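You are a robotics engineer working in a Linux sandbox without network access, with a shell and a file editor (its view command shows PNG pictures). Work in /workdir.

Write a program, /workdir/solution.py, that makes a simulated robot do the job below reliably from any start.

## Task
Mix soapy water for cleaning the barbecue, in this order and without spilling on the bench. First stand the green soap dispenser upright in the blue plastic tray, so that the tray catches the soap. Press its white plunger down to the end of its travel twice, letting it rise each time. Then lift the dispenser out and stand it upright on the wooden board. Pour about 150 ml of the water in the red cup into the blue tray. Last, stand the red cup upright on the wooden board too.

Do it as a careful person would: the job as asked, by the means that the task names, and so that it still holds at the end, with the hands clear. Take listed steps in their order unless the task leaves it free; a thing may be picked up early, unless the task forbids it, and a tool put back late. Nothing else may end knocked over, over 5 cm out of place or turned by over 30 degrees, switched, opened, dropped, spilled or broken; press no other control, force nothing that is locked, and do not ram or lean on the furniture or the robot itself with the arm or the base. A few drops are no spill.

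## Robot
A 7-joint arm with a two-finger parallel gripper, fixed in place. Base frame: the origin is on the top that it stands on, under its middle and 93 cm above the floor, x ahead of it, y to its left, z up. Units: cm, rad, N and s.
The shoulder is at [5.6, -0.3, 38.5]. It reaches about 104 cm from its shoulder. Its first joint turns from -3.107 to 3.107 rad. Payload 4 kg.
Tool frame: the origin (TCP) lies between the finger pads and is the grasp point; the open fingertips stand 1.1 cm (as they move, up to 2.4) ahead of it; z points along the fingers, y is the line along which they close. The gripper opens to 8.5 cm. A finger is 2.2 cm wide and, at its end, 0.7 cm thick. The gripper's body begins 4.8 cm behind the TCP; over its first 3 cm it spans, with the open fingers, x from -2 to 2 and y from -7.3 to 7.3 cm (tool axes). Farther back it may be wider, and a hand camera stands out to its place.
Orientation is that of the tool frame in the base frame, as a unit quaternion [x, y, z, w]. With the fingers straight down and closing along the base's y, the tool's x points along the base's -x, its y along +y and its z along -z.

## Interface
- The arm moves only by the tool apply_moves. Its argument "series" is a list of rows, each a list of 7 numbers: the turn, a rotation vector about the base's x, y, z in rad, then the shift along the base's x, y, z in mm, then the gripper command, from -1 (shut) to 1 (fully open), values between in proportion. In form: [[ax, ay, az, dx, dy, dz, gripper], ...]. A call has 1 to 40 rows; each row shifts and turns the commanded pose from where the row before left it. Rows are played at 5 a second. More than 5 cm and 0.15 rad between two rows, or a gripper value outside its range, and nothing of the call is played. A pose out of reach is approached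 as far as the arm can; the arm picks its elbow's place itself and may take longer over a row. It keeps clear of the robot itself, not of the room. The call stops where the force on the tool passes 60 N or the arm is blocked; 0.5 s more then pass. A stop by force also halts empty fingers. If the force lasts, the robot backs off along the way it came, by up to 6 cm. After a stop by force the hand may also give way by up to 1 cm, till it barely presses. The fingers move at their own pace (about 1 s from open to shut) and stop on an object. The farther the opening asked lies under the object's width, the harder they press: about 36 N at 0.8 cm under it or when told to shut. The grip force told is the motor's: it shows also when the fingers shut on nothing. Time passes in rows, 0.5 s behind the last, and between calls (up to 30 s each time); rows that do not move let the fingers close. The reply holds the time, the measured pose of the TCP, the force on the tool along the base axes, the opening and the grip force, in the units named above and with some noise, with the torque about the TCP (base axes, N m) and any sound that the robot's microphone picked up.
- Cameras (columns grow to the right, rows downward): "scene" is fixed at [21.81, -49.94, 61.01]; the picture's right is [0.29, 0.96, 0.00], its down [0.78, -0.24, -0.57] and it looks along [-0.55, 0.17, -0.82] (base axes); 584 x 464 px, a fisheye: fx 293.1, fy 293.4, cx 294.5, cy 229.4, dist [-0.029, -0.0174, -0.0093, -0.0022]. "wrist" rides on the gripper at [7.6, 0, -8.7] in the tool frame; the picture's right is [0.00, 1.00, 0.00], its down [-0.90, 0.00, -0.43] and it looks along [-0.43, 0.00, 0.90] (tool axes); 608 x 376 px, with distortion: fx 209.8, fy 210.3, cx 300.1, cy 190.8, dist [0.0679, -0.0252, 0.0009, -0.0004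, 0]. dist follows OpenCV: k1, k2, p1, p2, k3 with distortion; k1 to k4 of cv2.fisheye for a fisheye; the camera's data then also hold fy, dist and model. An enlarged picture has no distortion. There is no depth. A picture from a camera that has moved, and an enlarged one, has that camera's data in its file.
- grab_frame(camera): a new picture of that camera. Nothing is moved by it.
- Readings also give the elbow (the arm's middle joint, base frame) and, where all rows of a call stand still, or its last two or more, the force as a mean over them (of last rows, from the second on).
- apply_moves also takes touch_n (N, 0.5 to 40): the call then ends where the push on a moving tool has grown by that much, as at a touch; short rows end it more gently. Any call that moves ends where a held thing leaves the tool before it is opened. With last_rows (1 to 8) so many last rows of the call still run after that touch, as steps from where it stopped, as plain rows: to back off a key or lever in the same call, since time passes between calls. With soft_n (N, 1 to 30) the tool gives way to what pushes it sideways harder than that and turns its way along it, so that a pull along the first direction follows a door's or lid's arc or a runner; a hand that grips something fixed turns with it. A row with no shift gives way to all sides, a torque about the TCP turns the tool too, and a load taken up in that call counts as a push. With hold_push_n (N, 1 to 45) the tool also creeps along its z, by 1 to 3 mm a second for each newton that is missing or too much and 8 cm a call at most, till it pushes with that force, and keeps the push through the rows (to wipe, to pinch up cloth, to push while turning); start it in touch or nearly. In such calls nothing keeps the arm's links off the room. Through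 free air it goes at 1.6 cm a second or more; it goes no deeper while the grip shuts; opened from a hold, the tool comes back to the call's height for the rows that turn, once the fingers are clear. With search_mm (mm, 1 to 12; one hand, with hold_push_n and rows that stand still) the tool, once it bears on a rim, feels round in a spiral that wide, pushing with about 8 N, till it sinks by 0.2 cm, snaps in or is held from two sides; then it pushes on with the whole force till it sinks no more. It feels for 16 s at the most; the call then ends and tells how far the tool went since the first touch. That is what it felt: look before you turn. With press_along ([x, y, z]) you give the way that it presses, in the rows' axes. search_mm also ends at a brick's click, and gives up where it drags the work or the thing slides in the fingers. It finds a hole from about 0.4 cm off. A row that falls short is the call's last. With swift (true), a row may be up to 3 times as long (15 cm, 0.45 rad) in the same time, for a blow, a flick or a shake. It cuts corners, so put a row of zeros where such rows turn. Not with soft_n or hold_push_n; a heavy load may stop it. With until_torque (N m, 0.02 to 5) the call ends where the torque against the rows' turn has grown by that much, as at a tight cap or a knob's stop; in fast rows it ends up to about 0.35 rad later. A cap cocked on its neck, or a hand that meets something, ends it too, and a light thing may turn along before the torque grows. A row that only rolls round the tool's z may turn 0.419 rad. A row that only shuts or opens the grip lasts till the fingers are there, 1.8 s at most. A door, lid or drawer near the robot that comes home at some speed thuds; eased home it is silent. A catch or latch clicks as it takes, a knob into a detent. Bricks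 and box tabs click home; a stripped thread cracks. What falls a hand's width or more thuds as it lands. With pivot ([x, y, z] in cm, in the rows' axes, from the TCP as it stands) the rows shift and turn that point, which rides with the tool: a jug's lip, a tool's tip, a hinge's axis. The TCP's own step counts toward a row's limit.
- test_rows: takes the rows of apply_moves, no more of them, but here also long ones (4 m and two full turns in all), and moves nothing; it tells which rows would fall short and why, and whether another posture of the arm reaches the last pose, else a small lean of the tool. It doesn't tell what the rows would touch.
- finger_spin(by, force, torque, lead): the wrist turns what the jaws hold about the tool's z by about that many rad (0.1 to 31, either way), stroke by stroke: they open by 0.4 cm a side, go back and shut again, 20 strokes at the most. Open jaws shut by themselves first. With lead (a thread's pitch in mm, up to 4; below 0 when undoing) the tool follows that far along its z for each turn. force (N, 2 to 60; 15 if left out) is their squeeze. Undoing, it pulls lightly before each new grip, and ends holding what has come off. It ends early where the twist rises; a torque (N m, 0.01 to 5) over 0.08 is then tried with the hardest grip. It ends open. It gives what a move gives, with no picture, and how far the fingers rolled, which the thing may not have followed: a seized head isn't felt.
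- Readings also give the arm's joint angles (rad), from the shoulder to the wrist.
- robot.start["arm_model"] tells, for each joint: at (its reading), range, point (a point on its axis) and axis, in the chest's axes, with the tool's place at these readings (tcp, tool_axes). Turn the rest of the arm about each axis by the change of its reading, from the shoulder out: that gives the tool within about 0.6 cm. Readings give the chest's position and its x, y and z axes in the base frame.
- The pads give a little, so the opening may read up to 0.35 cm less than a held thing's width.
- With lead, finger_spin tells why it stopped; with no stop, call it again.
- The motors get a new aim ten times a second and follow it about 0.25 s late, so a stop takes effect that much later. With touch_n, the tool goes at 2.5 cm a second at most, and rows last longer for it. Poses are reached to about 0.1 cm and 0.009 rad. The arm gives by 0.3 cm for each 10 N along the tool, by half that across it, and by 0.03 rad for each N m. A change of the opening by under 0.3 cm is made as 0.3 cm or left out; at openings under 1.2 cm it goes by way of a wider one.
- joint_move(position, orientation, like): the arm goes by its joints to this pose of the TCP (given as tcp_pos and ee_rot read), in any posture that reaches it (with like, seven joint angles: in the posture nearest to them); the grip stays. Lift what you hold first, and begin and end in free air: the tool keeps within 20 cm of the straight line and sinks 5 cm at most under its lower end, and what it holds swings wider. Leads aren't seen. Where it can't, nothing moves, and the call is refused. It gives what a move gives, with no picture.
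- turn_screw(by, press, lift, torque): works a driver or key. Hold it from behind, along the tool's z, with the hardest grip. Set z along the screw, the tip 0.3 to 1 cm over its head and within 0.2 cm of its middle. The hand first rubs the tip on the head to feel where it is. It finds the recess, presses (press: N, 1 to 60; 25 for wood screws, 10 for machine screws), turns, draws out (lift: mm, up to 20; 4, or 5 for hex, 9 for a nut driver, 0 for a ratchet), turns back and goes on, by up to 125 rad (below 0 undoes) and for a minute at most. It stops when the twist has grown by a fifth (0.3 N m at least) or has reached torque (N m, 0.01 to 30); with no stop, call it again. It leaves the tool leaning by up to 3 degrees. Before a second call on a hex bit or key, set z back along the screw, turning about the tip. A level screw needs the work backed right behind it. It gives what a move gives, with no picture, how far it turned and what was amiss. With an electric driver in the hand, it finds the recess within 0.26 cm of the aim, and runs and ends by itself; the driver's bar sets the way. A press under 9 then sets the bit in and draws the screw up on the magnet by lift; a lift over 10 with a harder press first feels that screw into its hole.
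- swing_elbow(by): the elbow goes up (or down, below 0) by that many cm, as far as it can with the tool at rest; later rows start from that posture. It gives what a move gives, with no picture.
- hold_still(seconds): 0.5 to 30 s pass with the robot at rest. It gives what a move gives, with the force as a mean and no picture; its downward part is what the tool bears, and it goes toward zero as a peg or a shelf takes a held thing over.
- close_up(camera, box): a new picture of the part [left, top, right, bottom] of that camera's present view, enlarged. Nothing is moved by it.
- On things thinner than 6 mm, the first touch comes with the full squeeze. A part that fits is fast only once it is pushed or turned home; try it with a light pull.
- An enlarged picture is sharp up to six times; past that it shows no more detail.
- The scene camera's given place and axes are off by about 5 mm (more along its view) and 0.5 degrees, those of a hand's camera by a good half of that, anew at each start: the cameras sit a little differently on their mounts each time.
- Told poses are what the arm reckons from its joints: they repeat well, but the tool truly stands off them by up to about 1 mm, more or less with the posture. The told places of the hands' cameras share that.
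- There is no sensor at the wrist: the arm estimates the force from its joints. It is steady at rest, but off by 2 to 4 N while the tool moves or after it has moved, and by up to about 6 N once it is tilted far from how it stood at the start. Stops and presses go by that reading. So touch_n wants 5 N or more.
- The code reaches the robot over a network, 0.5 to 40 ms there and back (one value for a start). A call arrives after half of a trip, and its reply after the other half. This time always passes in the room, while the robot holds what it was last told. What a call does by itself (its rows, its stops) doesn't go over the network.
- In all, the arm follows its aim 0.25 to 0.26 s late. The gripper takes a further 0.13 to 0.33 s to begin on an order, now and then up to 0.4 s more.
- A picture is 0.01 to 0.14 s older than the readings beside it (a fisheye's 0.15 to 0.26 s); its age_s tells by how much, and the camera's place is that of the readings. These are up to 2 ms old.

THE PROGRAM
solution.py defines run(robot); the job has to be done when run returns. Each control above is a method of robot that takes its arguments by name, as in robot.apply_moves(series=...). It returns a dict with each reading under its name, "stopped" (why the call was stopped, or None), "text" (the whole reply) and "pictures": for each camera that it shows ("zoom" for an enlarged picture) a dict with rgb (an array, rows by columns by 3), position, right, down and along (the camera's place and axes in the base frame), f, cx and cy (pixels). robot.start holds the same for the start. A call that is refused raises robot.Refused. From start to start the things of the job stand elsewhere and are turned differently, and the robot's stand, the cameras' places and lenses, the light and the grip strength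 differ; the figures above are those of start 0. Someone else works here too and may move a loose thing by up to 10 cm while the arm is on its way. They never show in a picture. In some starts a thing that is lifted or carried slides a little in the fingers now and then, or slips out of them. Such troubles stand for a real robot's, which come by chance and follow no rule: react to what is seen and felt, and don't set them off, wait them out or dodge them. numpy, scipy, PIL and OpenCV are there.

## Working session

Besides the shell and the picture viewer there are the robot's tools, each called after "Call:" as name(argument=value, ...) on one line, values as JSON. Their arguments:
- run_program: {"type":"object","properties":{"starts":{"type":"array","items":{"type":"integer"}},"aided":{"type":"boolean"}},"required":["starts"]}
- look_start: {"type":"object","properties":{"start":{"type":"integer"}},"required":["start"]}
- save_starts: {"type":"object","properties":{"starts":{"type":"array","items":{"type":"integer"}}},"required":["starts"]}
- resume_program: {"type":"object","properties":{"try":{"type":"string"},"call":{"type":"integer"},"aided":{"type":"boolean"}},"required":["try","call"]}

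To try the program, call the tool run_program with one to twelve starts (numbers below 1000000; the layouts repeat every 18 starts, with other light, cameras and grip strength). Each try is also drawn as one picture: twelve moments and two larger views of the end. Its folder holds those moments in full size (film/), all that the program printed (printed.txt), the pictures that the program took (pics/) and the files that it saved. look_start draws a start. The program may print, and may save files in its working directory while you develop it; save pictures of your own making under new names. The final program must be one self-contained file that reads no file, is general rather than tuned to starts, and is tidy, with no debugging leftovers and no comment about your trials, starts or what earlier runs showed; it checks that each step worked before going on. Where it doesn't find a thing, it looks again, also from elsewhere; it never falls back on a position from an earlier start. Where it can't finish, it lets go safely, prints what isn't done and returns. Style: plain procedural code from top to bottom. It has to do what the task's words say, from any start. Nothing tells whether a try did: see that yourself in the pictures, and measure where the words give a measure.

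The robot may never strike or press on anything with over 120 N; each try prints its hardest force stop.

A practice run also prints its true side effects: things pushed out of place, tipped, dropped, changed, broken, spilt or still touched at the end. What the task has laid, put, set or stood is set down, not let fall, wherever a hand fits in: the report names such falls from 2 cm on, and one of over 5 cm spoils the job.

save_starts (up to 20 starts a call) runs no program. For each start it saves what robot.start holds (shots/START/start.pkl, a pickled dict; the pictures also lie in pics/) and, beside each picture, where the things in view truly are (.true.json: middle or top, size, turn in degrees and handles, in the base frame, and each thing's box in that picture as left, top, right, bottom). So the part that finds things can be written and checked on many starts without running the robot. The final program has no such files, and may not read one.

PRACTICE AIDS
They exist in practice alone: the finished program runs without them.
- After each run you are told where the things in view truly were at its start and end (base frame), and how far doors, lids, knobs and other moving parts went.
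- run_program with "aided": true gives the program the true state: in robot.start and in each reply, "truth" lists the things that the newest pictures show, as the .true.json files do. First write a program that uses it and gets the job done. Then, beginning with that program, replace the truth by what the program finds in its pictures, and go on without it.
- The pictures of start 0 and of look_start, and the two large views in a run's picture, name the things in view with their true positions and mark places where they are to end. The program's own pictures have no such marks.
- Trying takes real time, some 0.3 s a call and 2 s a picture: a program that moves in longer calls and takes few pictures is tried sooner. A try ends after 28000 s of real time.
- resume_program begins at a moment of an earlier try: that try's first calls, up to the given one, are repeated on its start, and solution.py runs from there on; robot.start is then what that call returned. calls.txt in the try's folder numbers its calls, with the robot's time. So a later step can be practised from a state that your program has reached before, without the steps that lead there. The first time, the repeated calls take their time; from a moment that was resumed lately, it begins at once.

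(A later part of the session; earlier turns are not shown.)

View /tmp/m.png

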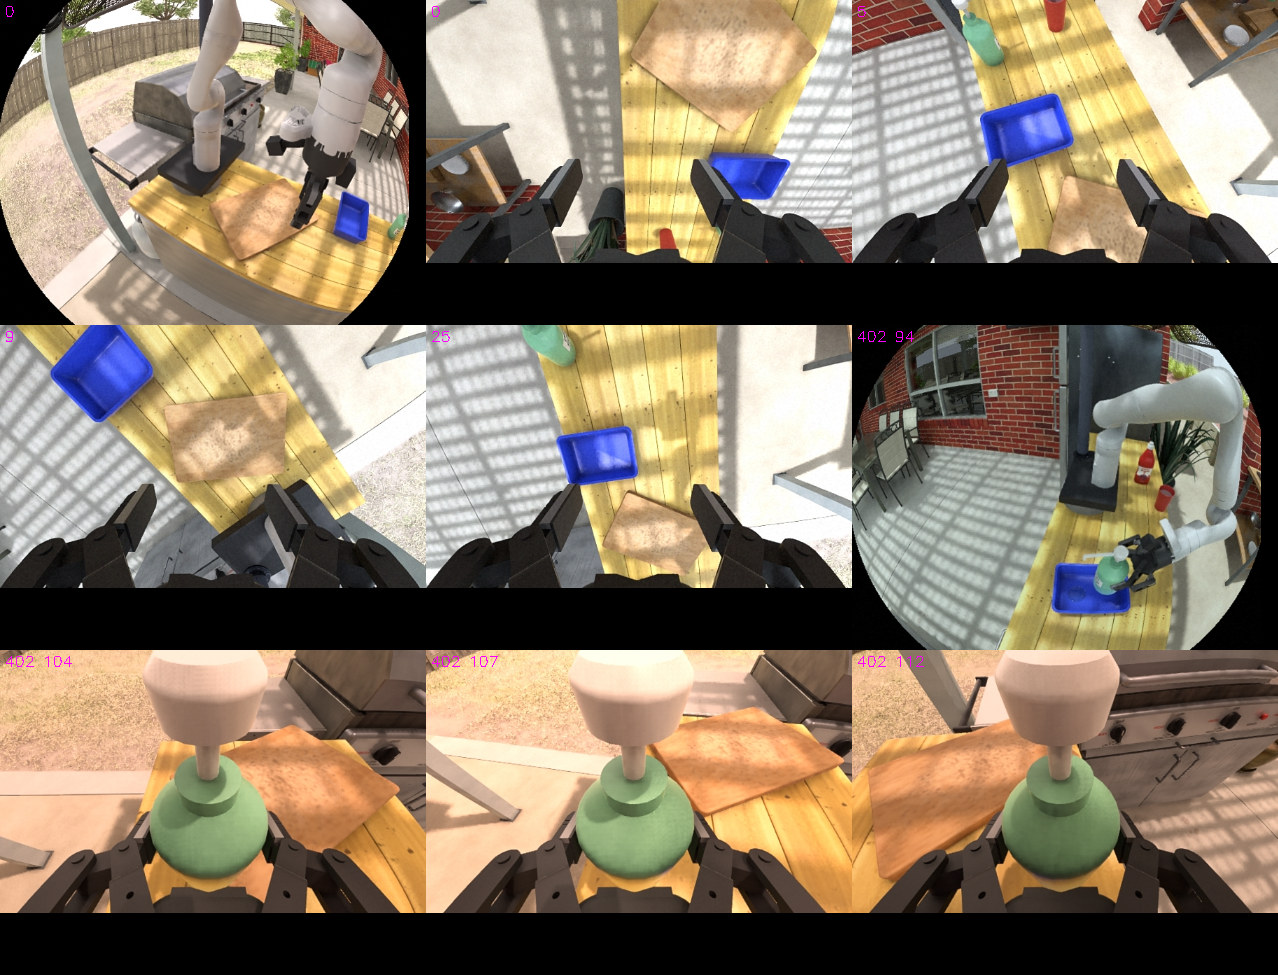

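```bash
cd /workdir && ls parts dev && wc -l parts/* && cat build.sh && cat parts/10_head.py parts/40_move.py
```

```text
dev:
BENCH.pkl
TH.pkl
b1.py
b2.py
base.py
boxed.py
bt1.py
bt2.py
bt3.py
bt4.py
bt5.py
bt6.py
c303.py
c306.py
c408.py
cal_pour.py
cam.py
cs1.py
cs2.py
cs3.py
dbg.sh
ed.py
fake.py
fing.py
ih1.py
ih2.py
ih3.py
inhand.py
kin.py
lean2.py
lib.py
lv1.py
lv2.py
mast.py
mont.py
nets.py
nets2.py
only_survey.py
pe1.py
pl1.py
ref.py
reg.py
rw.py
rw2.py
sc1.py
sc2.py
slips.py
steep.py
sv.py
t1.py
t10.py
t11.py
t12.py
t2.py
t3.py
t4.py
t5.py
t6.py
t7.py
t8.py
t9.py
tail.py
topple.py
tq.py
tr1.py
tr2.py
upr.py
wv.py
zm.py

parts:
10_head.py
20_kin.py
30_see.py
40_move.py
50_task.py
55_upright.py
60_pour.py
90_run.py
   84 parts/10_head.py
  265 parts/20_kin.py
  258 parts/30_see.py
  276 parts/40_move.py
  288 parts/50_task.py
   94 parts/55_upright.py
  110 parts/60_pour.py
   29 parts/90_run.py
 1404 total
#!/bin/bash
cd /workdir; cat parts/*.py "$@" > solution.py; python -c "import ast;ast.parse(open('solution.py').read())"; wc -l solution.py
"""Mix soapy water: dispenser into the tray, two pumps, dispenser onto the board,
150 ml from the cup into the tray, cup onto the board.  Units: cm, rad, N, ml.

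The state of the work is kept in one dict, `job`.  The place of a thing is
[x, y, z of its foot, turn]; the dispenser's turn is the direction of its spout.
"""
import cv2
import numpy as np
from scipy.spatial.distance import cdist
from scipy.spatial.transform import Rotation

UP = np.array([0.0, 0.0, 1.0])
AROUND = np.array([(np.cos(a), np.sin(a), 0.0) for a in np.radians(np.arange(3.75, 360, 7.5))])
POUR_ML = 150.0

# Shapes, as slices: height, half length, half width, radius of the corners.
SHAPES = {
    "bench": [(0.0, 82.5, 25.0, 0.5)],
    "board": [(0.0, 18.0, 12.5, 1.0), (2.2, 18.0, 12.5, 1.0)],
    "tray": [(0.0, 9.7, 6.6, 1.5), (5.05, 10.8, 7.8, 1.9), (5.8, 10.8, 7.8, 1.9)],
    "dispenser": [(0.0, 3.6, 3.6, 3.6), (0.6, 3.7, 3.7, 3.7), (9.9, 3.7, 3.7, 3.7), (12.3, 1.8, 1.8, 1.8)],
    "cup": [(0.0, 2.8, 2.8, 2.8), (10.0, 3.7, 3.7, 3.7)],
    "bottle": [(8.5, 3.4, 2.3, 2.3), (11.0, 3.95, 2.3, 2.3), (13.5, 3.5, 2.2, 2.2), (19.0, 1.3, 1.3, 1.3)],
}
# Near its foot a glossy thing takes on the colour of what it stands on; between these heights it does not.
CLEAR_HEIGHTS = {"tray": (4.5, 7.0), "dispenser": (4.0, 11.6), "cup": (3.0, 11.0), "bottle": (9.2, 18.7)}
TURN_STEPS = {"bench": 1.5, "board": 6, "tray": 6, "bottle": 30}  # degrees between the turns that are tried
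PLUNGER_TOP, PLUNGER_TRAVEL = 17.6, 1.3
SPOUT_LENGTH, SPOUT_HEIGHT = 8.3, 16.8
BALANCE = 6.0  # the height of the dispenser's middle
CUP_HEIGHT, CUP_MOUTH = 10.0, 3.56
CUP_INSIDE = ([0.4, CUP_HEIGHT], [2.71, CUP_MOUTH])  # heights and radii
OVER_THE_LIP = 17.0  # ml that stand higher than the lip when the flow stops
MOST_TILT = 1.45

# What the arm keeps clear of, as upright blocks: offset along the turn, half length, half width, radius, height.
BLOCKS = {
    "bench": [(0.0, 82.5, 25.0, 0.5, 0.3)],
    "unknown": [(0.0, 82.5, 25.0, 0.5, 23.5)],
    "board": [(0.0, 18.0, 12.5, 1.0, 2.5)],
    "tray": [(0.0, 11.1, 8.1, 1.9, 5.9)],
    "dispenser": [(0.0, 4.4, 4.4, 4.4, 12.0), (3.5, 5.8, 2.2, 2.2, 18.2)],
    "cup": [(0.0, 4.3, 4.3, 4.3, 10.5)],
    "bottle": [(0.0, 5.0, 5.0, 5.0, 23.5)],
}
# The robot's own plate, column and mast, and the blind spot behind the mast:
# x, y, turn, half length, half width, radius, height.
STAND = [(0.0, 4.5, 0.0, 11.5, 17.5, 1.0, 10.5), (6.0, 0.0, 0.0, 7.0, 7.0, 7.0, 45.0),
         (-6.5, 17.0, 0.0, 4.0, 4.0, 4.0, 95.0), (-17.0, 12.0, 0.0, 7.0, 9.0, 6.0, 23.5)]
# The hand as balls in the tool frame: x, y, z, radius.
HAND = np.array([(0, 4.6, 0, 1.2), (0, -4.6, 0, 1.2), (0, 5.2, -3, 1.7), (0, -5.2, -3, 1.7), (0, 5.2, -6.3, 2.2),
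                 (0, -5.2, -6.3, 2.2), (0, 0, -11.5, 4.1), (0, 0, -15.5, 4.2), (0, 0, -20, 4.4), (0, 0, -25.5, 4.6),
                 (8.1, 0, -10, 2.0), (5.3, 0, -11.5, 1.2), (6, 2.6, -15.6, 2.3), (6, -2.6, -15.6, 2.3),
                 (-4, 0, -10.2, 2.6)])
PAD = ([-0.98, 0.98], [4.25, 5.03], [-2.5, 1.04])  # an open finger's end, as bounds in x, y and z
FINGERTIP = np.array([-1.1, 0.0, 2.3])  # the lower edge of the shut fingers' ends
# A carried thing as balls in its own frame.
LOADS = {
    "dispenser": [(2, 0, 2, 2.4), (-2, 0, 2, 2.4), (0, 2, 2, 2.4), (0, -2, 2, 2.4), (0, 0, 7.5, 4.3), (0, 0, 12.5, 2.4),
                  (0, 0, 16.4, 2.0), (2.8, 0, 16.7, 1.3), (5.2, 0, 16.7, 1.3), (7.6, 0, 16.3, 1.5)],
    "cup": [(0, 0, 2.5, 3.6), (0, 0, 8.5, 4.2)],
}
# Joint angles between which straight moves keep the arm's posture.
EASY_LOW = np.array([-2.85, -2.0, -2.7, 0.17, -2.7, -1.85, -2.7])
EASY_HIGH = np.array([2.15, 2.0, 2.7, 2.35, 2.7, 1.85, 2.7])
WEIGHTS = {None: 0.0, "dispenser": 5.5, "cup": 2.8}
MOST_TORQUE = 34.3  # N m that the shoulder lifts
BLOCKED = 50.0  # the cost from which a posture or a path is not used

CAMERA = np.array([7.6, 0.0, -8.7])  # the hand camera in the tool frame
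CAMERA_ALONG, CAMERA_DOWN = np.array([-0.43, 0.0, 0.9]), np.array([-0.9, 0.0, -0.43])
# The least quality of fit at which a thing counts as seen.
SEEN = {"tray": 0.55, "board": 0.2, "dispenser": 0.38, "cup": 0.48, "bottle": 0.3}

HEADINGS = np.radians(np.arange(0, 360, 10.0))
GRIP_DIPS = {"dispenser": np.radians([17, 22, 27, 33, 42, 48]), "cup": np.radians([16, 23, 30, 38])}
GRIP_HEIGHT = {"dispenser": 7.6, "cup": 7.2}
GRIP_WIDTH = {"dispenser": 7.45, "cup": 7.05}
LEAST_WIDTH = {"dispenser": 6.9, "cup": 5.8}  # at a smaller opening the thing is no longer in the fingers
GRIP_SHORT = 0.3  # the TCP stays this far short of a thing's axis
STAND_OFF = 12.0
# For each support: the height at which things stand on it, and how far they are lifted to clear it.
SUPPORTS = {"tray": (0.4, 8.5), "board": (2.2, 4.5), "bench": (0.0, 5.5)}
OPEN, SHUT = 1.0, -1.0


# ---------------------------------------------------------------- moving

def noted(job, reply):
    job.update(q=np.array(reply["joint angles"]), tcp=np.array(reply["tcp_pos"]), width=reply["width"],
               tool=Rotation.from_quat(reply["ee_rot"]).as_matrix(), force=np.array(reply["wrist_force"]))
    return reply


def slipped_out(job):
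    return job["held"] is not None and job["width"] < LEAST_WIDTH[job["held"]["name"]]


def play(job, tcp, tool, **options):
    """Move through poses, one a row.  Returns why the arm stopped, or None."""
    turns = Rotation.from_matrix([job["tool"], *np.broadcast_to(tool, (len(tcp), 3, 3))])
    shifts = 10 * np.diff(np.vstack([job["tcp"], tcp]), axis=0)
    rows = np.column_stack([(turns[1:] * turns[:-1].inv()).as_rotvec(), shifts, np.full(len(tcp), job["grip"])])
    for first in range(0, len(rows), 40):
        stopped = noted(job, job["robot"].apply_moves(series=rows[first:first + 40].tolist(), **options))["stopped"]
        if stopped:
            return stopped
    return None


def glide(job, tcp, tool, step=2.0, **options):
    """Move straight to a pose, by `step` cm a row at most."""
    turn = Rotation.from_matrix(tool @ job["tool"].T).as_rotvec()
    rows = int(max(np.linalg.norm(tcp - job["tcp"]) / step, np.linalg.norm(turn) / 0.08)) + 1
    shares = np.arange(1, rows + 1)[:, None] / rows
    tools = Rotation.from_rotvec(shares * turn).as_matrix() @ job["tool"]
    return play(job, job["tcp"] + shares * (tcp - job["tcp"]), tools, **options)


def squeeze(name):
    """The gripper command that holds a thing firmly."""
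    return 2 * (LEAST_WIDTH[name] - 0.3) / 8.5 - 1


def set_grip(job, command):
    job["grip"] = command
    noted(job, job["robot"].apply_moves(series=[[0, 0, 0, 0, 0, 0, command]] * 4))


def wait(job, seconds):
    noted(job, job["robot"].hold_still(seconds=seconds))


def run_path(job, path):
    """Follow a joint-space path in short joint moves.  Returns whether the arm kept to it."""
    _, _, tcp, tool = chain(job["arm"], path)
    most_turn, most_shift = (0.3, 9.0) if job["held"] else (0.45, np.inf)
    for i, q in enumerate(path[1:], 1):
        if (i + 1 < len(path) and np.abs(path[i + 1] - job["q"]).max() < most_turn
                and np.linalg.norm(tcp[i + 1] - job["tcp"]) < most_shift):
            continue
        turn = Rotation.from_matrix(tool[i]).as_quat().tolist()
        try:
            reply = noted(job, job["robot"].joint_move(position=tcp[i].tolist(), orientation=turn, like=q.tolist()))
        except job["robot"].Refused:
            return False
        if reply["stopped"] or np.abs(job["q"] - q).max() > 0.35 or slipped_out(job):
            return False
    return True


def travel(job, ways):
    """Go to the first pose of the cheapest way that has a clear path.  Returns that way, or None."""
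    cost, first = ways["cost"], ways["q"]
    for _ in range(6):
        if not len(cost) or slipped_out(job):
            break
        near = np.argsort(cost + (0.6 if job["held"] else 0.3) * np.linalg.norm(first - job["q"], axis=1))[:150]
        _, faults, direct = judged_paths(job, first[near], np.zeros((3, 8)))
        rating, found = cost[near] + direct - faults + np.minimum(faults, 1.5 + 0.01 * faults), []
        while len(found) < 4 and not any(fault < 1.0 for _, fault, _, _ in found):
            best = near[rating.argmin()]
            path, fault = route(job, first[best])
            found.append((ways["cost"][best] + fault, fault, best, path))
            penalty = 1.5 * ramp(np.abs(first - first[best]).max(1), 1.5, 0.2)
            cost, rating = cost + penalty, rating + penalty[near]
        _, fault, best, path = min(found, key=lambda option: option[0])
        if fault < BLOCKED and run_path(job, path):
            return {key: values[best] for key, values in ways.items()}
    return None


# ---------------------------------------------------------------- looking

def picture(job, camera="wrist"):
    return as_view(job, job["robot"].grab_frame(camera=camera)["pictures"][camera], camera == "wrist")


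def on_free_bench(job, name, place):
    """Whether a place lies on the bench and is not that of another standing thing."""
    others = [other for key, other in job["things"].items() if key in ("cup", "bottle", "dispenser") and key != name]
    clear = name in ("tray", "board") or all(np.linalg.norm(other[:2] - place[:2]) > 5.5 for other in others)
    return clear and outside(*local(job["things"]["bench"], place[:3])[:2], 85, 25.5, 0) < 0


def support_at(job, place):
    """What a thing at this place stands on."""
    for name in ("tray", "board"):
        if outside(*local(job["things"][name], place[:3])[:2], *SHAPES[name][0][1:]) < 0:
            return name
    return "bench"


def found_near(job, view, name, old):
    """A thing's place in one picture, at or near an old place; the fit's quality and the share of the outline seen."""
    place, quality, share = fitted(view, name, old)
    if quality < SEEN[name] + 0.15:
        other, other_quality = located([view], name, old, 13, old[2], lambda p: on_free_bench(job, name, p))
        if other_quality > max(quality + 0.08, SEEN[name] + 0.05):
            return fitted(view, name, other)
    return place, quality, share


def update_things(job, view, wanted):
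    """Note what one picture shows of the wanted thing, and of others that have clearly been moved.

    Returns how far the wanted thing is from its last known place, or None if it is not seen.
    """
    shift = None
    for name in SEEN:
        old = job["things"].get(name)
        if old is None or np.linalg.norm(view["position"] - old[:3]) > 90:
            continue
        place, quality, share = found_near(job, view, name, old)
        if name in GRIP_WIDTH and place[2] != SUPPORTS[support_at(job, place)][0]:
            place = np.array([*place[:2], SUPPORTS[support_at(job, place)][0], place[3]])
            place, quality, share = fitted(view, name, place)
        moved = np.linalg.norm(place[:2] - old[:2])
        if name == wanted and quality >= SEEN[name] and share > 0.2:
            job["things"][name], shift = place, moved
        elif moved > 3 and quality >= 0.55 and share > 0.5:
            job["things"][name] = place
        if name == "dispenser":
            job["things"][name][3] = old[3]
        if name == "cup":
            blank_cup(view, job["things"][name])
    return shift


def look_at_load(job):
    """Note how far the held thing has slid in the fingers.  Returns the height of its foot."""
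    held, job["view"] = job["held"], picture(job)
    foot, axes = job["tcp"] + job["tool"] @ held["foot"], job["tool"] @ held["axes"]
    fits = [held_foot(job["view"], held["name"], foot - slide * axes[:, 2], axes) for slide in (0.0, 2.2)]
    foot, _ = max(fits + [(foot, 0.28)], key=lambda fit: fit[1])
    held["foot"] = (foot - job["tcp"]) @ job["tool"]
    return foot[2]


def settled_look(job, name):
    """Look until a thing is seen at rest.  Returns how far it is from where it was thought to be, or None."""
    before = job["things"][name].copy()
    for _ in range(6):
        job["view"] = picture(job)
        moved = update_things(job, job["view"], name)
        if moved is None:
            return None
        if moved < 0.5:
            return np.linalg.norm(job["things"][name][:2] - before[:2])
        wait(job, 0.6)
    return None


def go_and_see(job, target, distances, avoid=()):
    """Take the hand camera to a place from which it sees a point, away from the given camera places."""
    heading, dip, distance = combinations(HEADINGS, np.radians([35, 50, 65, 80]), distances)
    tool = facing(heading, dip)
    sight = tool @ (CAMERA_ALONG - 0.22 * CAMERA_DOWN)
    camera = target - distance[:, None] * sight
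    line = target + np.linspace(0.1, 1, 10)[:, None, None] * (camera - target)
    extra = 1.5 * ramp(-sight[:, 2], 0.95, 0.5) + 0.02 * distance
    for x, y, _, length, width, radius, height in STAND:
        hidden = (outside(line[..., 0] - x, line[..., 1] - y, length, width, radius) < 1) & (line[..., 2] < height)
        extra = extra + 3 * hidden.any(0)
    for place in avoid:
        extra = extra + 3 * ramp(np.linalg.norm(camera - place, axis=1), 25, 8)
    return travel(job, stances(job, (camera - tool @ CAMERA)[:, None], tool[:, None], extra)) is not None


def glimpse(job, name, later):
    """On the way to later poses, stop where the camera sees a thing past the load, and look at it."""
    place, view = job["things"][name], picture(job)
    height, length, width, _ = SHAPES[name][-1]
    rim = place[:3] + height * UP + np.clip(1.4 * AROUND, -1, 1) * [length, width, 0] @ spin(UP, place[3]).T
    heading, bearing, distance = combinations(HEADINGS, [-1.1, -0.75, 0.75, 1.1], [19.0, 26.0, 34.0])
    tcp = place[:3] + 14.0 * UP - distance[:, None] * level(heading + bearing)
    tool = facing(heading, job["held"]["dip"])
    share = in_sight(view, view["tcp"] + (rim - tcp[:, None]) @ tool @ view["tool"].T).mean(1)
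    extra = unsafe_to_carry(job, tcp) + 0.02 * distance + 2 * ramp(share, 0.8, 0.5) + 10 * ramp(share, 0.5, 0.2)
    for _ in range(3):
        if travel(job, chained(stances(job, tcp[:, None], tool[:, None], extra), later)) is None:
            return False
        if settled_look(job, name) is not None:
            return True
        extra = extra + 3 * ramp(np.linalg.norm(tcp - job["tcp"], axis=1), 15, 5)
    return False


def scene_shift(job, name, view):
    """How far the scene camera shows the tray or the board from where it showed it last, or None if it can't tell."""
    before = job["scene"].get(name)
    place, quality, share = found_near(job, view, name, job["things"][name] if before is None else before)
    if quality < SEEN[name] + 0.08 or share < 0.2:
        return None
    job["scene"][name] = place
    return None if before is None else np.linalg.norm(place[:2] - before[:2])


def survey(job, views):
    """Look along the bench with the hand camera, from above whatever stands on it, and find the things."""
    things = job["things"]
    things["bench"] = things["unknown"] = guesses(views, "bench", np.zeros(2), 76, 0.0, 1)[0]
    along, across, _ = local(things["bench"], job["arm"]["point"][0])
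    stops = [(s, -0.7 * across * (s == along), 0) for s in along + np.array([-70, -35, 0, 35, 70]) if abs(s) < 78]
    hand_at = local(things["bench"], job["tcp"])[0]
    if abs(hand_at - stops[-1][0]) < abs(hand_at - stops[0][0]):
        stops.reverse()
    for repeat in range(2):
        for stop in stops[::-1] if repeat else stops:
            target = things["bench"][:3] + spin(UP, things["bench"][3]) @ stop
            if go_and_see(job, target, [48.0, 56.0], [view["position"] for view in views[2:]] if repeat else []):
                views.append(picture(job))
                things["bench"] = things["unknown"] = guesses(views, "bench", things["bench"], 30, 0.0, 1)[0]
        find_things(job, views)
        missing = [name for name in ("tray", "board", "dispenser", "cup") if name not in things]
        if not missing:
            del things["unknown"]
            job["camera_shift"] = np.median([camera_shift(view) for view in views[1:]], axis=0)
            for name in ("tray", "board"):
                scene_shift(job, name, views[0])
            return
    raise RuntimeError("did not find the " + " and the ".join(missing))


def find_things(job, views):
    """Note the places of all things that the pictures show on the bench."""
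    things = job["things"]
    for name in SEEN:
        things.pop(name, None)
    for name in SEEN:
        place, quality = located(views, name, things["bench"], 84, 0.0, lambda p: on_free_bench(job, name, p))
        if quality >= SEEN[name]:
            things[name] = place
            for view in views if name == "cup" else []:
                blank_cup(view, place)
    if "dispenser" in things:
        things["dispenser"][3], _ = spout_turn(views, things["dispenser"])


def inspect(job, name):
    """Go and look at a thing, from elsewhere if it is not seen.  Returns whether it is seen standing.

    For the dispenser, the direction of its spout is read too.
    """
    tried, views = [], []
    for _ in range(4):
        target = job["things"][name][:3] + 0.7 * SHAPES[name][-1][0] * UP
        if not go_and_see(job, target, [34.0, 42.0], tried):
            break
        tried.append(job["tcp"] + job["tool"] @ CAMERA)
        moved = settled_look(job, name)
        if moved is None:
            continue
        if name != "dispenser":
            return True
        views = [job["view"]] + (views if moved < 1.5 else [])
        job["things"][name][3], clarity = spout_turn(views, job["things"][name])
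        if clarity > 0.3:
            return True
    return False
```

```bash
cd /workdir && cat parts/50_task.py parts/90_run.py
```

```text
# ---------------------------------------------------------------- ways to take and to set down

def steepness(dip):
    """From 0 to 1 for the steep grips that are kept for cramped places; they lie up to 1 cm higher on the thing."""
    return ramp(np.asarray(dip), 0.67, 0.8)


def grip_track(name, foot, heading, dip, support, held=None):
    """Poses from the stand-off in to the grip on a standing thing, and from there straight up."""
    tool = facing(heading, dip)
    height = GRIP_HEIGHT[name] + steepness(dip)[..., None]
    grip = foot - tool @ held["foot"] if held else foot + height * UP - GRIP_SHORT * level(heading)
    back, up = np.array([[1, 0.6, 0.3, 0, 0], [0, 0, 0, 0, 1]])[..., None]
    tool = tool[..., None, :, :]
    return grip[..., None, :] - STAND_OFF * back * tool[..., 2] + SUPPORTS[support][1] * up * UP, tool


def spout_cost(turn, dip):
    """Cost of how near the hand comes to the plunger and the spout, turned that far from the hand's heading."""
    tcp, tool = grip_track("dispenser", np.zeros(3), -turn, dip, "bench")
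    hand = tcp[:, 3, None] + HAND[:, :3] @ tool[:, 0].swapaxes(-1, -2)
    top = np.array(LOADS["dispenser"])[6:]
    gap = (np.linalg.norm(hand[:, :, None] - top[:, :3], axis=-1) - HAND[:, 3:] - top[:, 3]).min((1, 2))
    # Over the fingers or the hand, the spout would catch if the dispenser slipped.
    catching = np.interp(np.abs(wrapped(turn)), [1.0, 1.5, 2.1], [0.0, 1.0, 7.0])
    return 1.5 * ramp(gap, 2.5, 0) ** 2 + BLOCKED * (gap < 0) + catching + 2.5 * steepness(dip)


def taking_ways(job, name):
    """Ways to grip a standing thing from the side.  A grip is told by its dip and by the thing's turn in the hand."""
    place = job["things"][name]
    dip, heading = combinations(GRIP_DIPS[name], HEADINGS)
    turn = place[3] - heading
    extra = spout_cost(turn, dip) if name == "dispenser" else 0 * dip
    tcp, tool = grip_track(name, place[:3], heading, dip, support_at(job, place))
    return stances(job, tcp, tool, extra, name, dip=dip, turn=turn, heading=heading)


def tray_ways(job, name, dips, turns):
    """Ways to stand the dispenser in the tray, its spout over the tray's longer part, for each grip."""
    tray = job["things"]["tray"]
    dip, turn, axis, askew = combinations(np.unique(dips), np.unique(turns), tray[3] + np.array([0, np.pi]),
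                                          np.radians([-40, -28, -14, 0, 14, 28, 40]))
    foot = tray[:3] - 3.2 * level(axis) - 1.2 * np.sin(askew)[:, None] * level(axis + np.pi / 2)
    foot = foot + SUPPORTS["tray"][0] * UP
    tcp, tool = grip_track(name, foot, axis + askew - turn, dip, "tray", job["held"])
    return stances(job, tcp[:, ::-1], tool, 4 * askew ** 2, name, dip=dip, turn=turn, foot=foot)


def board_ways(job, name, dips, turns=None):
    """Ways to stand a thing well within the board, where it lies on the bench, and apart from the other thing."""
    things = job["things"]
    dip, x, y, heading = combinations(np.unique(dips), [-11.0, -5.5, 0.0, 5.5, 11.0], [-5.5, 0.0, 5.5],
                                      HEADINGS[::1 if np.size(dips) == 1 else 2])
    foot = things["board"][:3] + np.column_stack([x, y, 0 * x + SUPPORTS["board"][0]]) @ spin(UP, things["board"][3]).T
    edge = outside(*local(things["bench"], foot)[:, :2].T, *SHAPES["bench"][0][1:])
    extra = 0.3 * (x / 11) ** 2 + 0.4 * (y / 5.5) ** 2 + 2 * ramp(edge, -9, -3) + BLOCKED * (edge > -3)
    if name == "cup" and "dispenser" in things:
        room = outside(*(local(things["dispenser"], foot)[:, :2] - [2, 0]).T, 6, 4, 4)
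        extra = extra + ramp(room, 12, 6) + BLOCKED * (room < 6)
    elif name == "dispenser" and job["held"]:
        extra = extra + hindrance(job, foot, heading + job["held"]["turn"])
    tcp, tool = grip_track(name, foot, heading, dip, "board", job["held"])
    return stances(job, tcp[:, ::-1], tool, extra, name, dip=dip, foot=foot)


def bench_ways(job):
    """Ways to stand the held thing on a free part of the bench."""
    things, held = job["things"], job["held"]
    x, y, heading = combinations(np.arange(-75, 76, 6.0), [-14.0, -7.0, 0.0, 7.0, 14.0], HEADINGS[::3])
    foot = things["bench"][:3] + np.column_stack([x, y, 0 * x]) @ spin(UP, things["bench"][3]).T
    extra = 0.03 * np.linalg.norm(foot - job["tcp"], axis=1)
    extra += BLOCKED * (outside(foot[:, 0] - STAND[0][0], foot[:, 1] - STAND[0][1], *STAND[0][3:6]) < 6)
    for name in set(things) - {"bench"}:
        extra += BLOCKED * (outside(*local(things[name], foot)[:, :2].T, *BLOCKS[name][0][1:4]) < 6)
    tcp, tool = grip_track(held["name"], foot, heading, held["dip"] + 0 * x, "bench", held)
    return stances(job, tcp[:, ::-1], tool, extra, held["name"], foot=foot)


def hindrance(job, foot, turn):
    """The cost of standing the cup on the board later, with the dispenser at each of these places."""
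    cup = sorted_ways(board_ways(dict(job, held=None), "cup", GRIP_DIPS["cup"][:2]), 1500)
    cost = 0.0
    for point in (foot, foot + 0.7 * SPOUT_LENGTH * level(turn)):
        for back in (0, 8, 16, 24):
            room = cdist(point[:, :2], (cup["tcp"][:, 1] - back * cup["tool"][:, 1, :, 2])[:, :2])
            cost = np.maximum(cost, ramp(room, 18, 13) + 10 * ramp(room, 13, 8))
    return (cup["cost"] + cost).min(1, initial=BLOCKED / 2)


# ---------------------------------------------------------------- taking and setting down

def let_go(job, distance=STAND_OFF):
    """Open the fingers, note where the held thing is left and draw back from it."""
    held, job["held"] = job["held"], None
    if held:
        heading = np.arctan2(job["tool"][1, 2], job["tool"][0, 2])
        place = np.append(job["tcp"] + job["tool"] @ held["foot"], heading + held["turn"])
        place[2] = SUPPORTS[support_at(job, place)][0]
        job["things"][held["name"]] = place
    set_grip(job, OPEN)
    glide(job, job["tcp"] - distance * job["tool"][:, 2], job["tool"], 1.5)


def close_in(job, name, way):
    """From the stand-off, look at a thing, close in on it and grip it.  Returns whether it is in the fingers."""
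    for step in (1, 3):
        moved = settled_look(job, name)
        if moved is None or moved > 1.8:
            return False
        tcp, tool = grip_track(name, job["things"][name][:3], way["heading"], way["dip"], "bench")
        if glide(job, tcp[step], tool[0], 0.5, touch_n=6):
            return False
    set_grip(job, squeeze(name))
    return abs(job["width"] - GRIP_WIDTH[name]) < 0.6


def take(job, name, next_ways):
    """Pick a thing up, with a grip that suits the ways that come next.  Returns whether it is held."""
    if not inspect(job, name):
        survey(job, [picture(job, "scene"), picture(job)])
        return False
    ways = taking_ways(job, name)
    way = travel(job, chained(ways, next_ways(job, name, ways["dip"], ways["turn"])))
    if way is None:
        raise RuntimeError(f"found no way to the {name}")
    if not close_in(job, name, way):
        let_go(job, (job["tcp"] - way["tcp"][0]) @ job["tool"][:, 2])
        return False
    place = job["things"].pop(name)
    job["held"] = {"name": name, "dip": way["dip"], "turn": way["turn"], "axes": job["tool"].T @ spin(UP, place[3]),
                   "foot": (place[:3] - job["tcp"]) @ job["tool"], "upright": True}
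    # At the end of its reach the arm has to draw a thing nearer before it can lift it.
    nearer = 3 * max(shoulder_torque(job["arm"], job["q"], name) - MOST_TORQUE, 0) * level(way["heading"])
    lift = SUPPORTS[support_at(job, place)][1]
    clear = job["tcp"] + lift * UP - nearer
    if nearer.any():
        glide(job, job["tcp"] + UP - nearer, way["tool"][0], 0.6)
    if not slipped_out(job):
        glide(job, clear, way["tool"][0], 1.0)
    if not slipped_out(job) and look_at_load(job) > place[2] + lift - 1.5:
        return True
    lower(job, place[:3] - nearer, way["tool"][0])
    let_go(job)
    return False


def lower(job, foot, tool):
    """Lower the held thing till it stands with its foot at a place.  Returns whether it does."""
    if slipped_out(job):
        return False
    look_at_load(job)
    tcp = foot - tool @ job["held"]["foot"]
    glide(job, np.append(tcp[:2], job["tcp"][2]), tool, 0.5)
    if job["tcp"][2] > tcp[2] + 2.5:
        glide(job, tcp + 2.0 * UP, tool, 0.5, touch_n=8)
    # The force reading drifts while the arm moves, so a touch counts once the thing is low enough or goes no lower.
    for _ in range(6):
        before = job["tcp"][2]
        if slipped_out(job) or not glide(job, tcp - 2.0 * UP, tool, 0.25, touch_n=6) or slipped_out(job):
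            return False
        if job["tcp"][2] < tcp[2] + 0.1:
            return True
        if before - job["tcp"][2] < 0.3:
            return look_at_load(job) < foot[2] + 1.2
    return False


def carry(job, support, next_ways):
    """Carry the held thing to the start of a way at a support, making sure that the support is where it was seen.

    Returns that way, or None if the thing has slipped out of the fingers.
    """
    held = job["held"]
    shift = scene_shift(job, support, picture(job, "scene"))
    for _ in range(4):
        ways = next_ways(job, held["name"], held["dip"], held["turn"])
        if shift is None or shift > 1.2:
            seen = glimpse(job, support, ways)
            if seen:
                look_at_load(job)
            ways = next_ways(job, held["name"], held["dip"], held["turn"]) if seen else None
        way = ways and travel(job, ways)
        if slipped_out(job):
            let_go(job, 8.0)
            return None
        if way is None:
            break
        shift = scene_shift(job, support, picture(job, "scene"))
        if shift is None or shift < 2.0:
            return way
    raise RuntimeError(f"could not bring the {held['name']} to the {support}")


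def stands_on(job, name, support):
    """Whether a thing is seen upright and well within its support; in the tray, with its spout over it too."""
    if not inspect(job, name):
        return False
    if update_things(job, job["view"], support) is None and not inspect(job, support):
        raise RuntimeError(f"did not see the {support}")
    place, under = job["things"][name], job["things"][support]
    margins = [(place[:3], 3.0)] + [(place[:3] + SPOUT_LENGTH * level(place[3]), 0.7)] * (support == "tray")
    return all(outside(*local(under, point)[:2], *SHAPES[support][0][1:]) < -margin for point, margin in margins)


def put_down(job):
    """Stand a held thing on a free part of the bench, or failing that right below, and let go of it."""
    if job["held"] and not slipped_out(job):
        way = travel(job, bench_ways(job))
        if way is None or not lower(job, way["foot"], way["tool"][1]):
            glide(job, job["tcp"] * [1, 1, 0] + 5 * UP, job["tool"], 0.4, touch_n=8)
    if job["held"]:
        let_go(job)


def stand(job, name, support):
    """See to it that a thing stands on the board or in the tray."""
    next_ways = tray_ways if support == "tray" else board_ways
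    for attempt in range(8):
        if attempt and name == "dispenser" and not job["held"]:
            set_upright(job)
        way = carry(job, support, next_ways) if job["held"] or take(job, name, next_ways) else None
        if way is None:
            continue
        if lower(job, way["foot"], way["tool"][1]):
            let_go(job)
            if stands_on(job, name, support):
                return
        elif slipped_out(job):
            let_go(job)
        else:
            glide(job, way["tcp"][0], way["tool"][0], 1.0)
            job["scene"].pop(support, None)
    raise RuntimeError(f"could not stand the {name} on the {support}")


# ---------------------------------------------------------------- pumping

def press_track(job, heading, dip, heights):
    """Poses that hold the lower edge of the shut fingertips at heights over the middle of the plunger."""
    tool = facing(heading, dip)[..., None, :, :]
    top = job["things"]["dispenser"][:3] + PLUNGER_TOP * UP
    return top + np.outer(heights, UP) - tool @ FINGERTIP, tool


def stroke(job, way):
    """Press the plunger till it sinks no more, then let it rise.  Returns whether it went its whole travel."""
    (above, top, pressed), (tool,) = press_track(job, way["heading"], way["dip"], [3.0, 0.0, -PLUNGER_TRAVEL])
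    glide(job, above, tool, 1.0)
    wait(job, 0.5)
    rest, at_end = job["force"][2], False
    if not glide(job, pressed, tool, 0.3):
        for _ in range(14):
            before = job["tcp"][2]
            noted(job, job["robot"].apply_moves(series=[[0, 0, 0, 0, 0, dz, job["grip"]] for dz in (-2, 0, 0)]))
            push, depth = job["force"][2] - rest, top[2] - job["tcp"][2]
            at_end = push > 16 and before - job["tcp"][2] < 0.06 and abs(depth - PLUNGER_TRAVEL) < 0.6
            if at_end or push > 30 or depth > PLUNGER_TRAVEL + 0.8:
                break
    glide(job, above, tool, 0.5)
    wait(job, 2.0)
    return at_end


def pump(job):
    """Press the plunger down to the end of its travel twice."""
    strokes = 0
    for _ in range(4):
        heading, dip = combinations(HEADINGS, np.radians([55.0, 70.0, 85.0]))
        tcp, tool = press_track(job, heading, dip, [12.0, 6.0, 0.0, -2.0])
        way = travel(job, stances(job, tcp, tool, ramp(dip, 1.5, 0.9), "dispenser", heading=heading, dip=dip))
        if way is None:
            break
        moved = settled_look(job, "dispenser")
        if moved is None or moved > 1.8:
            if not stands_on(job, "dispenser", "tray"):
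                stand(job, "dispenser", "tray")
            continue
        set_grip(job, SHUT)
        while strokes < 2 and stroke(job, way):
            strokes += 1
        glide(job, way["tcp"][0], way["tool"][0])
        set_grip(job, OPEN)
        if strokes == 2:
            return
    raise RuntimeError(f"pressed the plunger {strokes} of 2 times")


# ---------------------------------------------------------------- the job

def run(robot):
    job = {"robot": robot, "arm": arm_model(robot.start), "things": {}, "scene": {}, "held": None, "grip": OPEN,
           "camera_shift": np.zeros(3), "dice": np.random.default_rng(0)}
    noted(job, robot.start)
    pictures = robot.start["pictures"]
    to_do = ["stand the dispenser in the tray", "press its plunger twice", "stand the dispenser on the board",
             "pour the water into the tray", "stand the cup on the board"]
    try:
        survey(job, [as_view(job, pictures["scene"], False), as_view(job, pictures["wrist"], True)])
        stand(job, "dispenser", "tray")
        to_do.pop(0)
        pump(job)
        to_do.pop(0)
        stand(job, "dispenser", "board")
        to_do.pop(0)
        pour(job)
        to_do.pop(0)
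        stand(job, "cup", "board")
        to_do = ["leave the dispenser standing on the board"]
        if not stands_on(job, "dispenser", "board"):
            stand(job, "dispenser", "board")
        print("All steps are done.")
    except (RuntimeError, robot.Refused) as trouble:
        put_down(job)
        print(f"Stopped: {trouble}. Not done: {'; '.join(to_do)}.")
```

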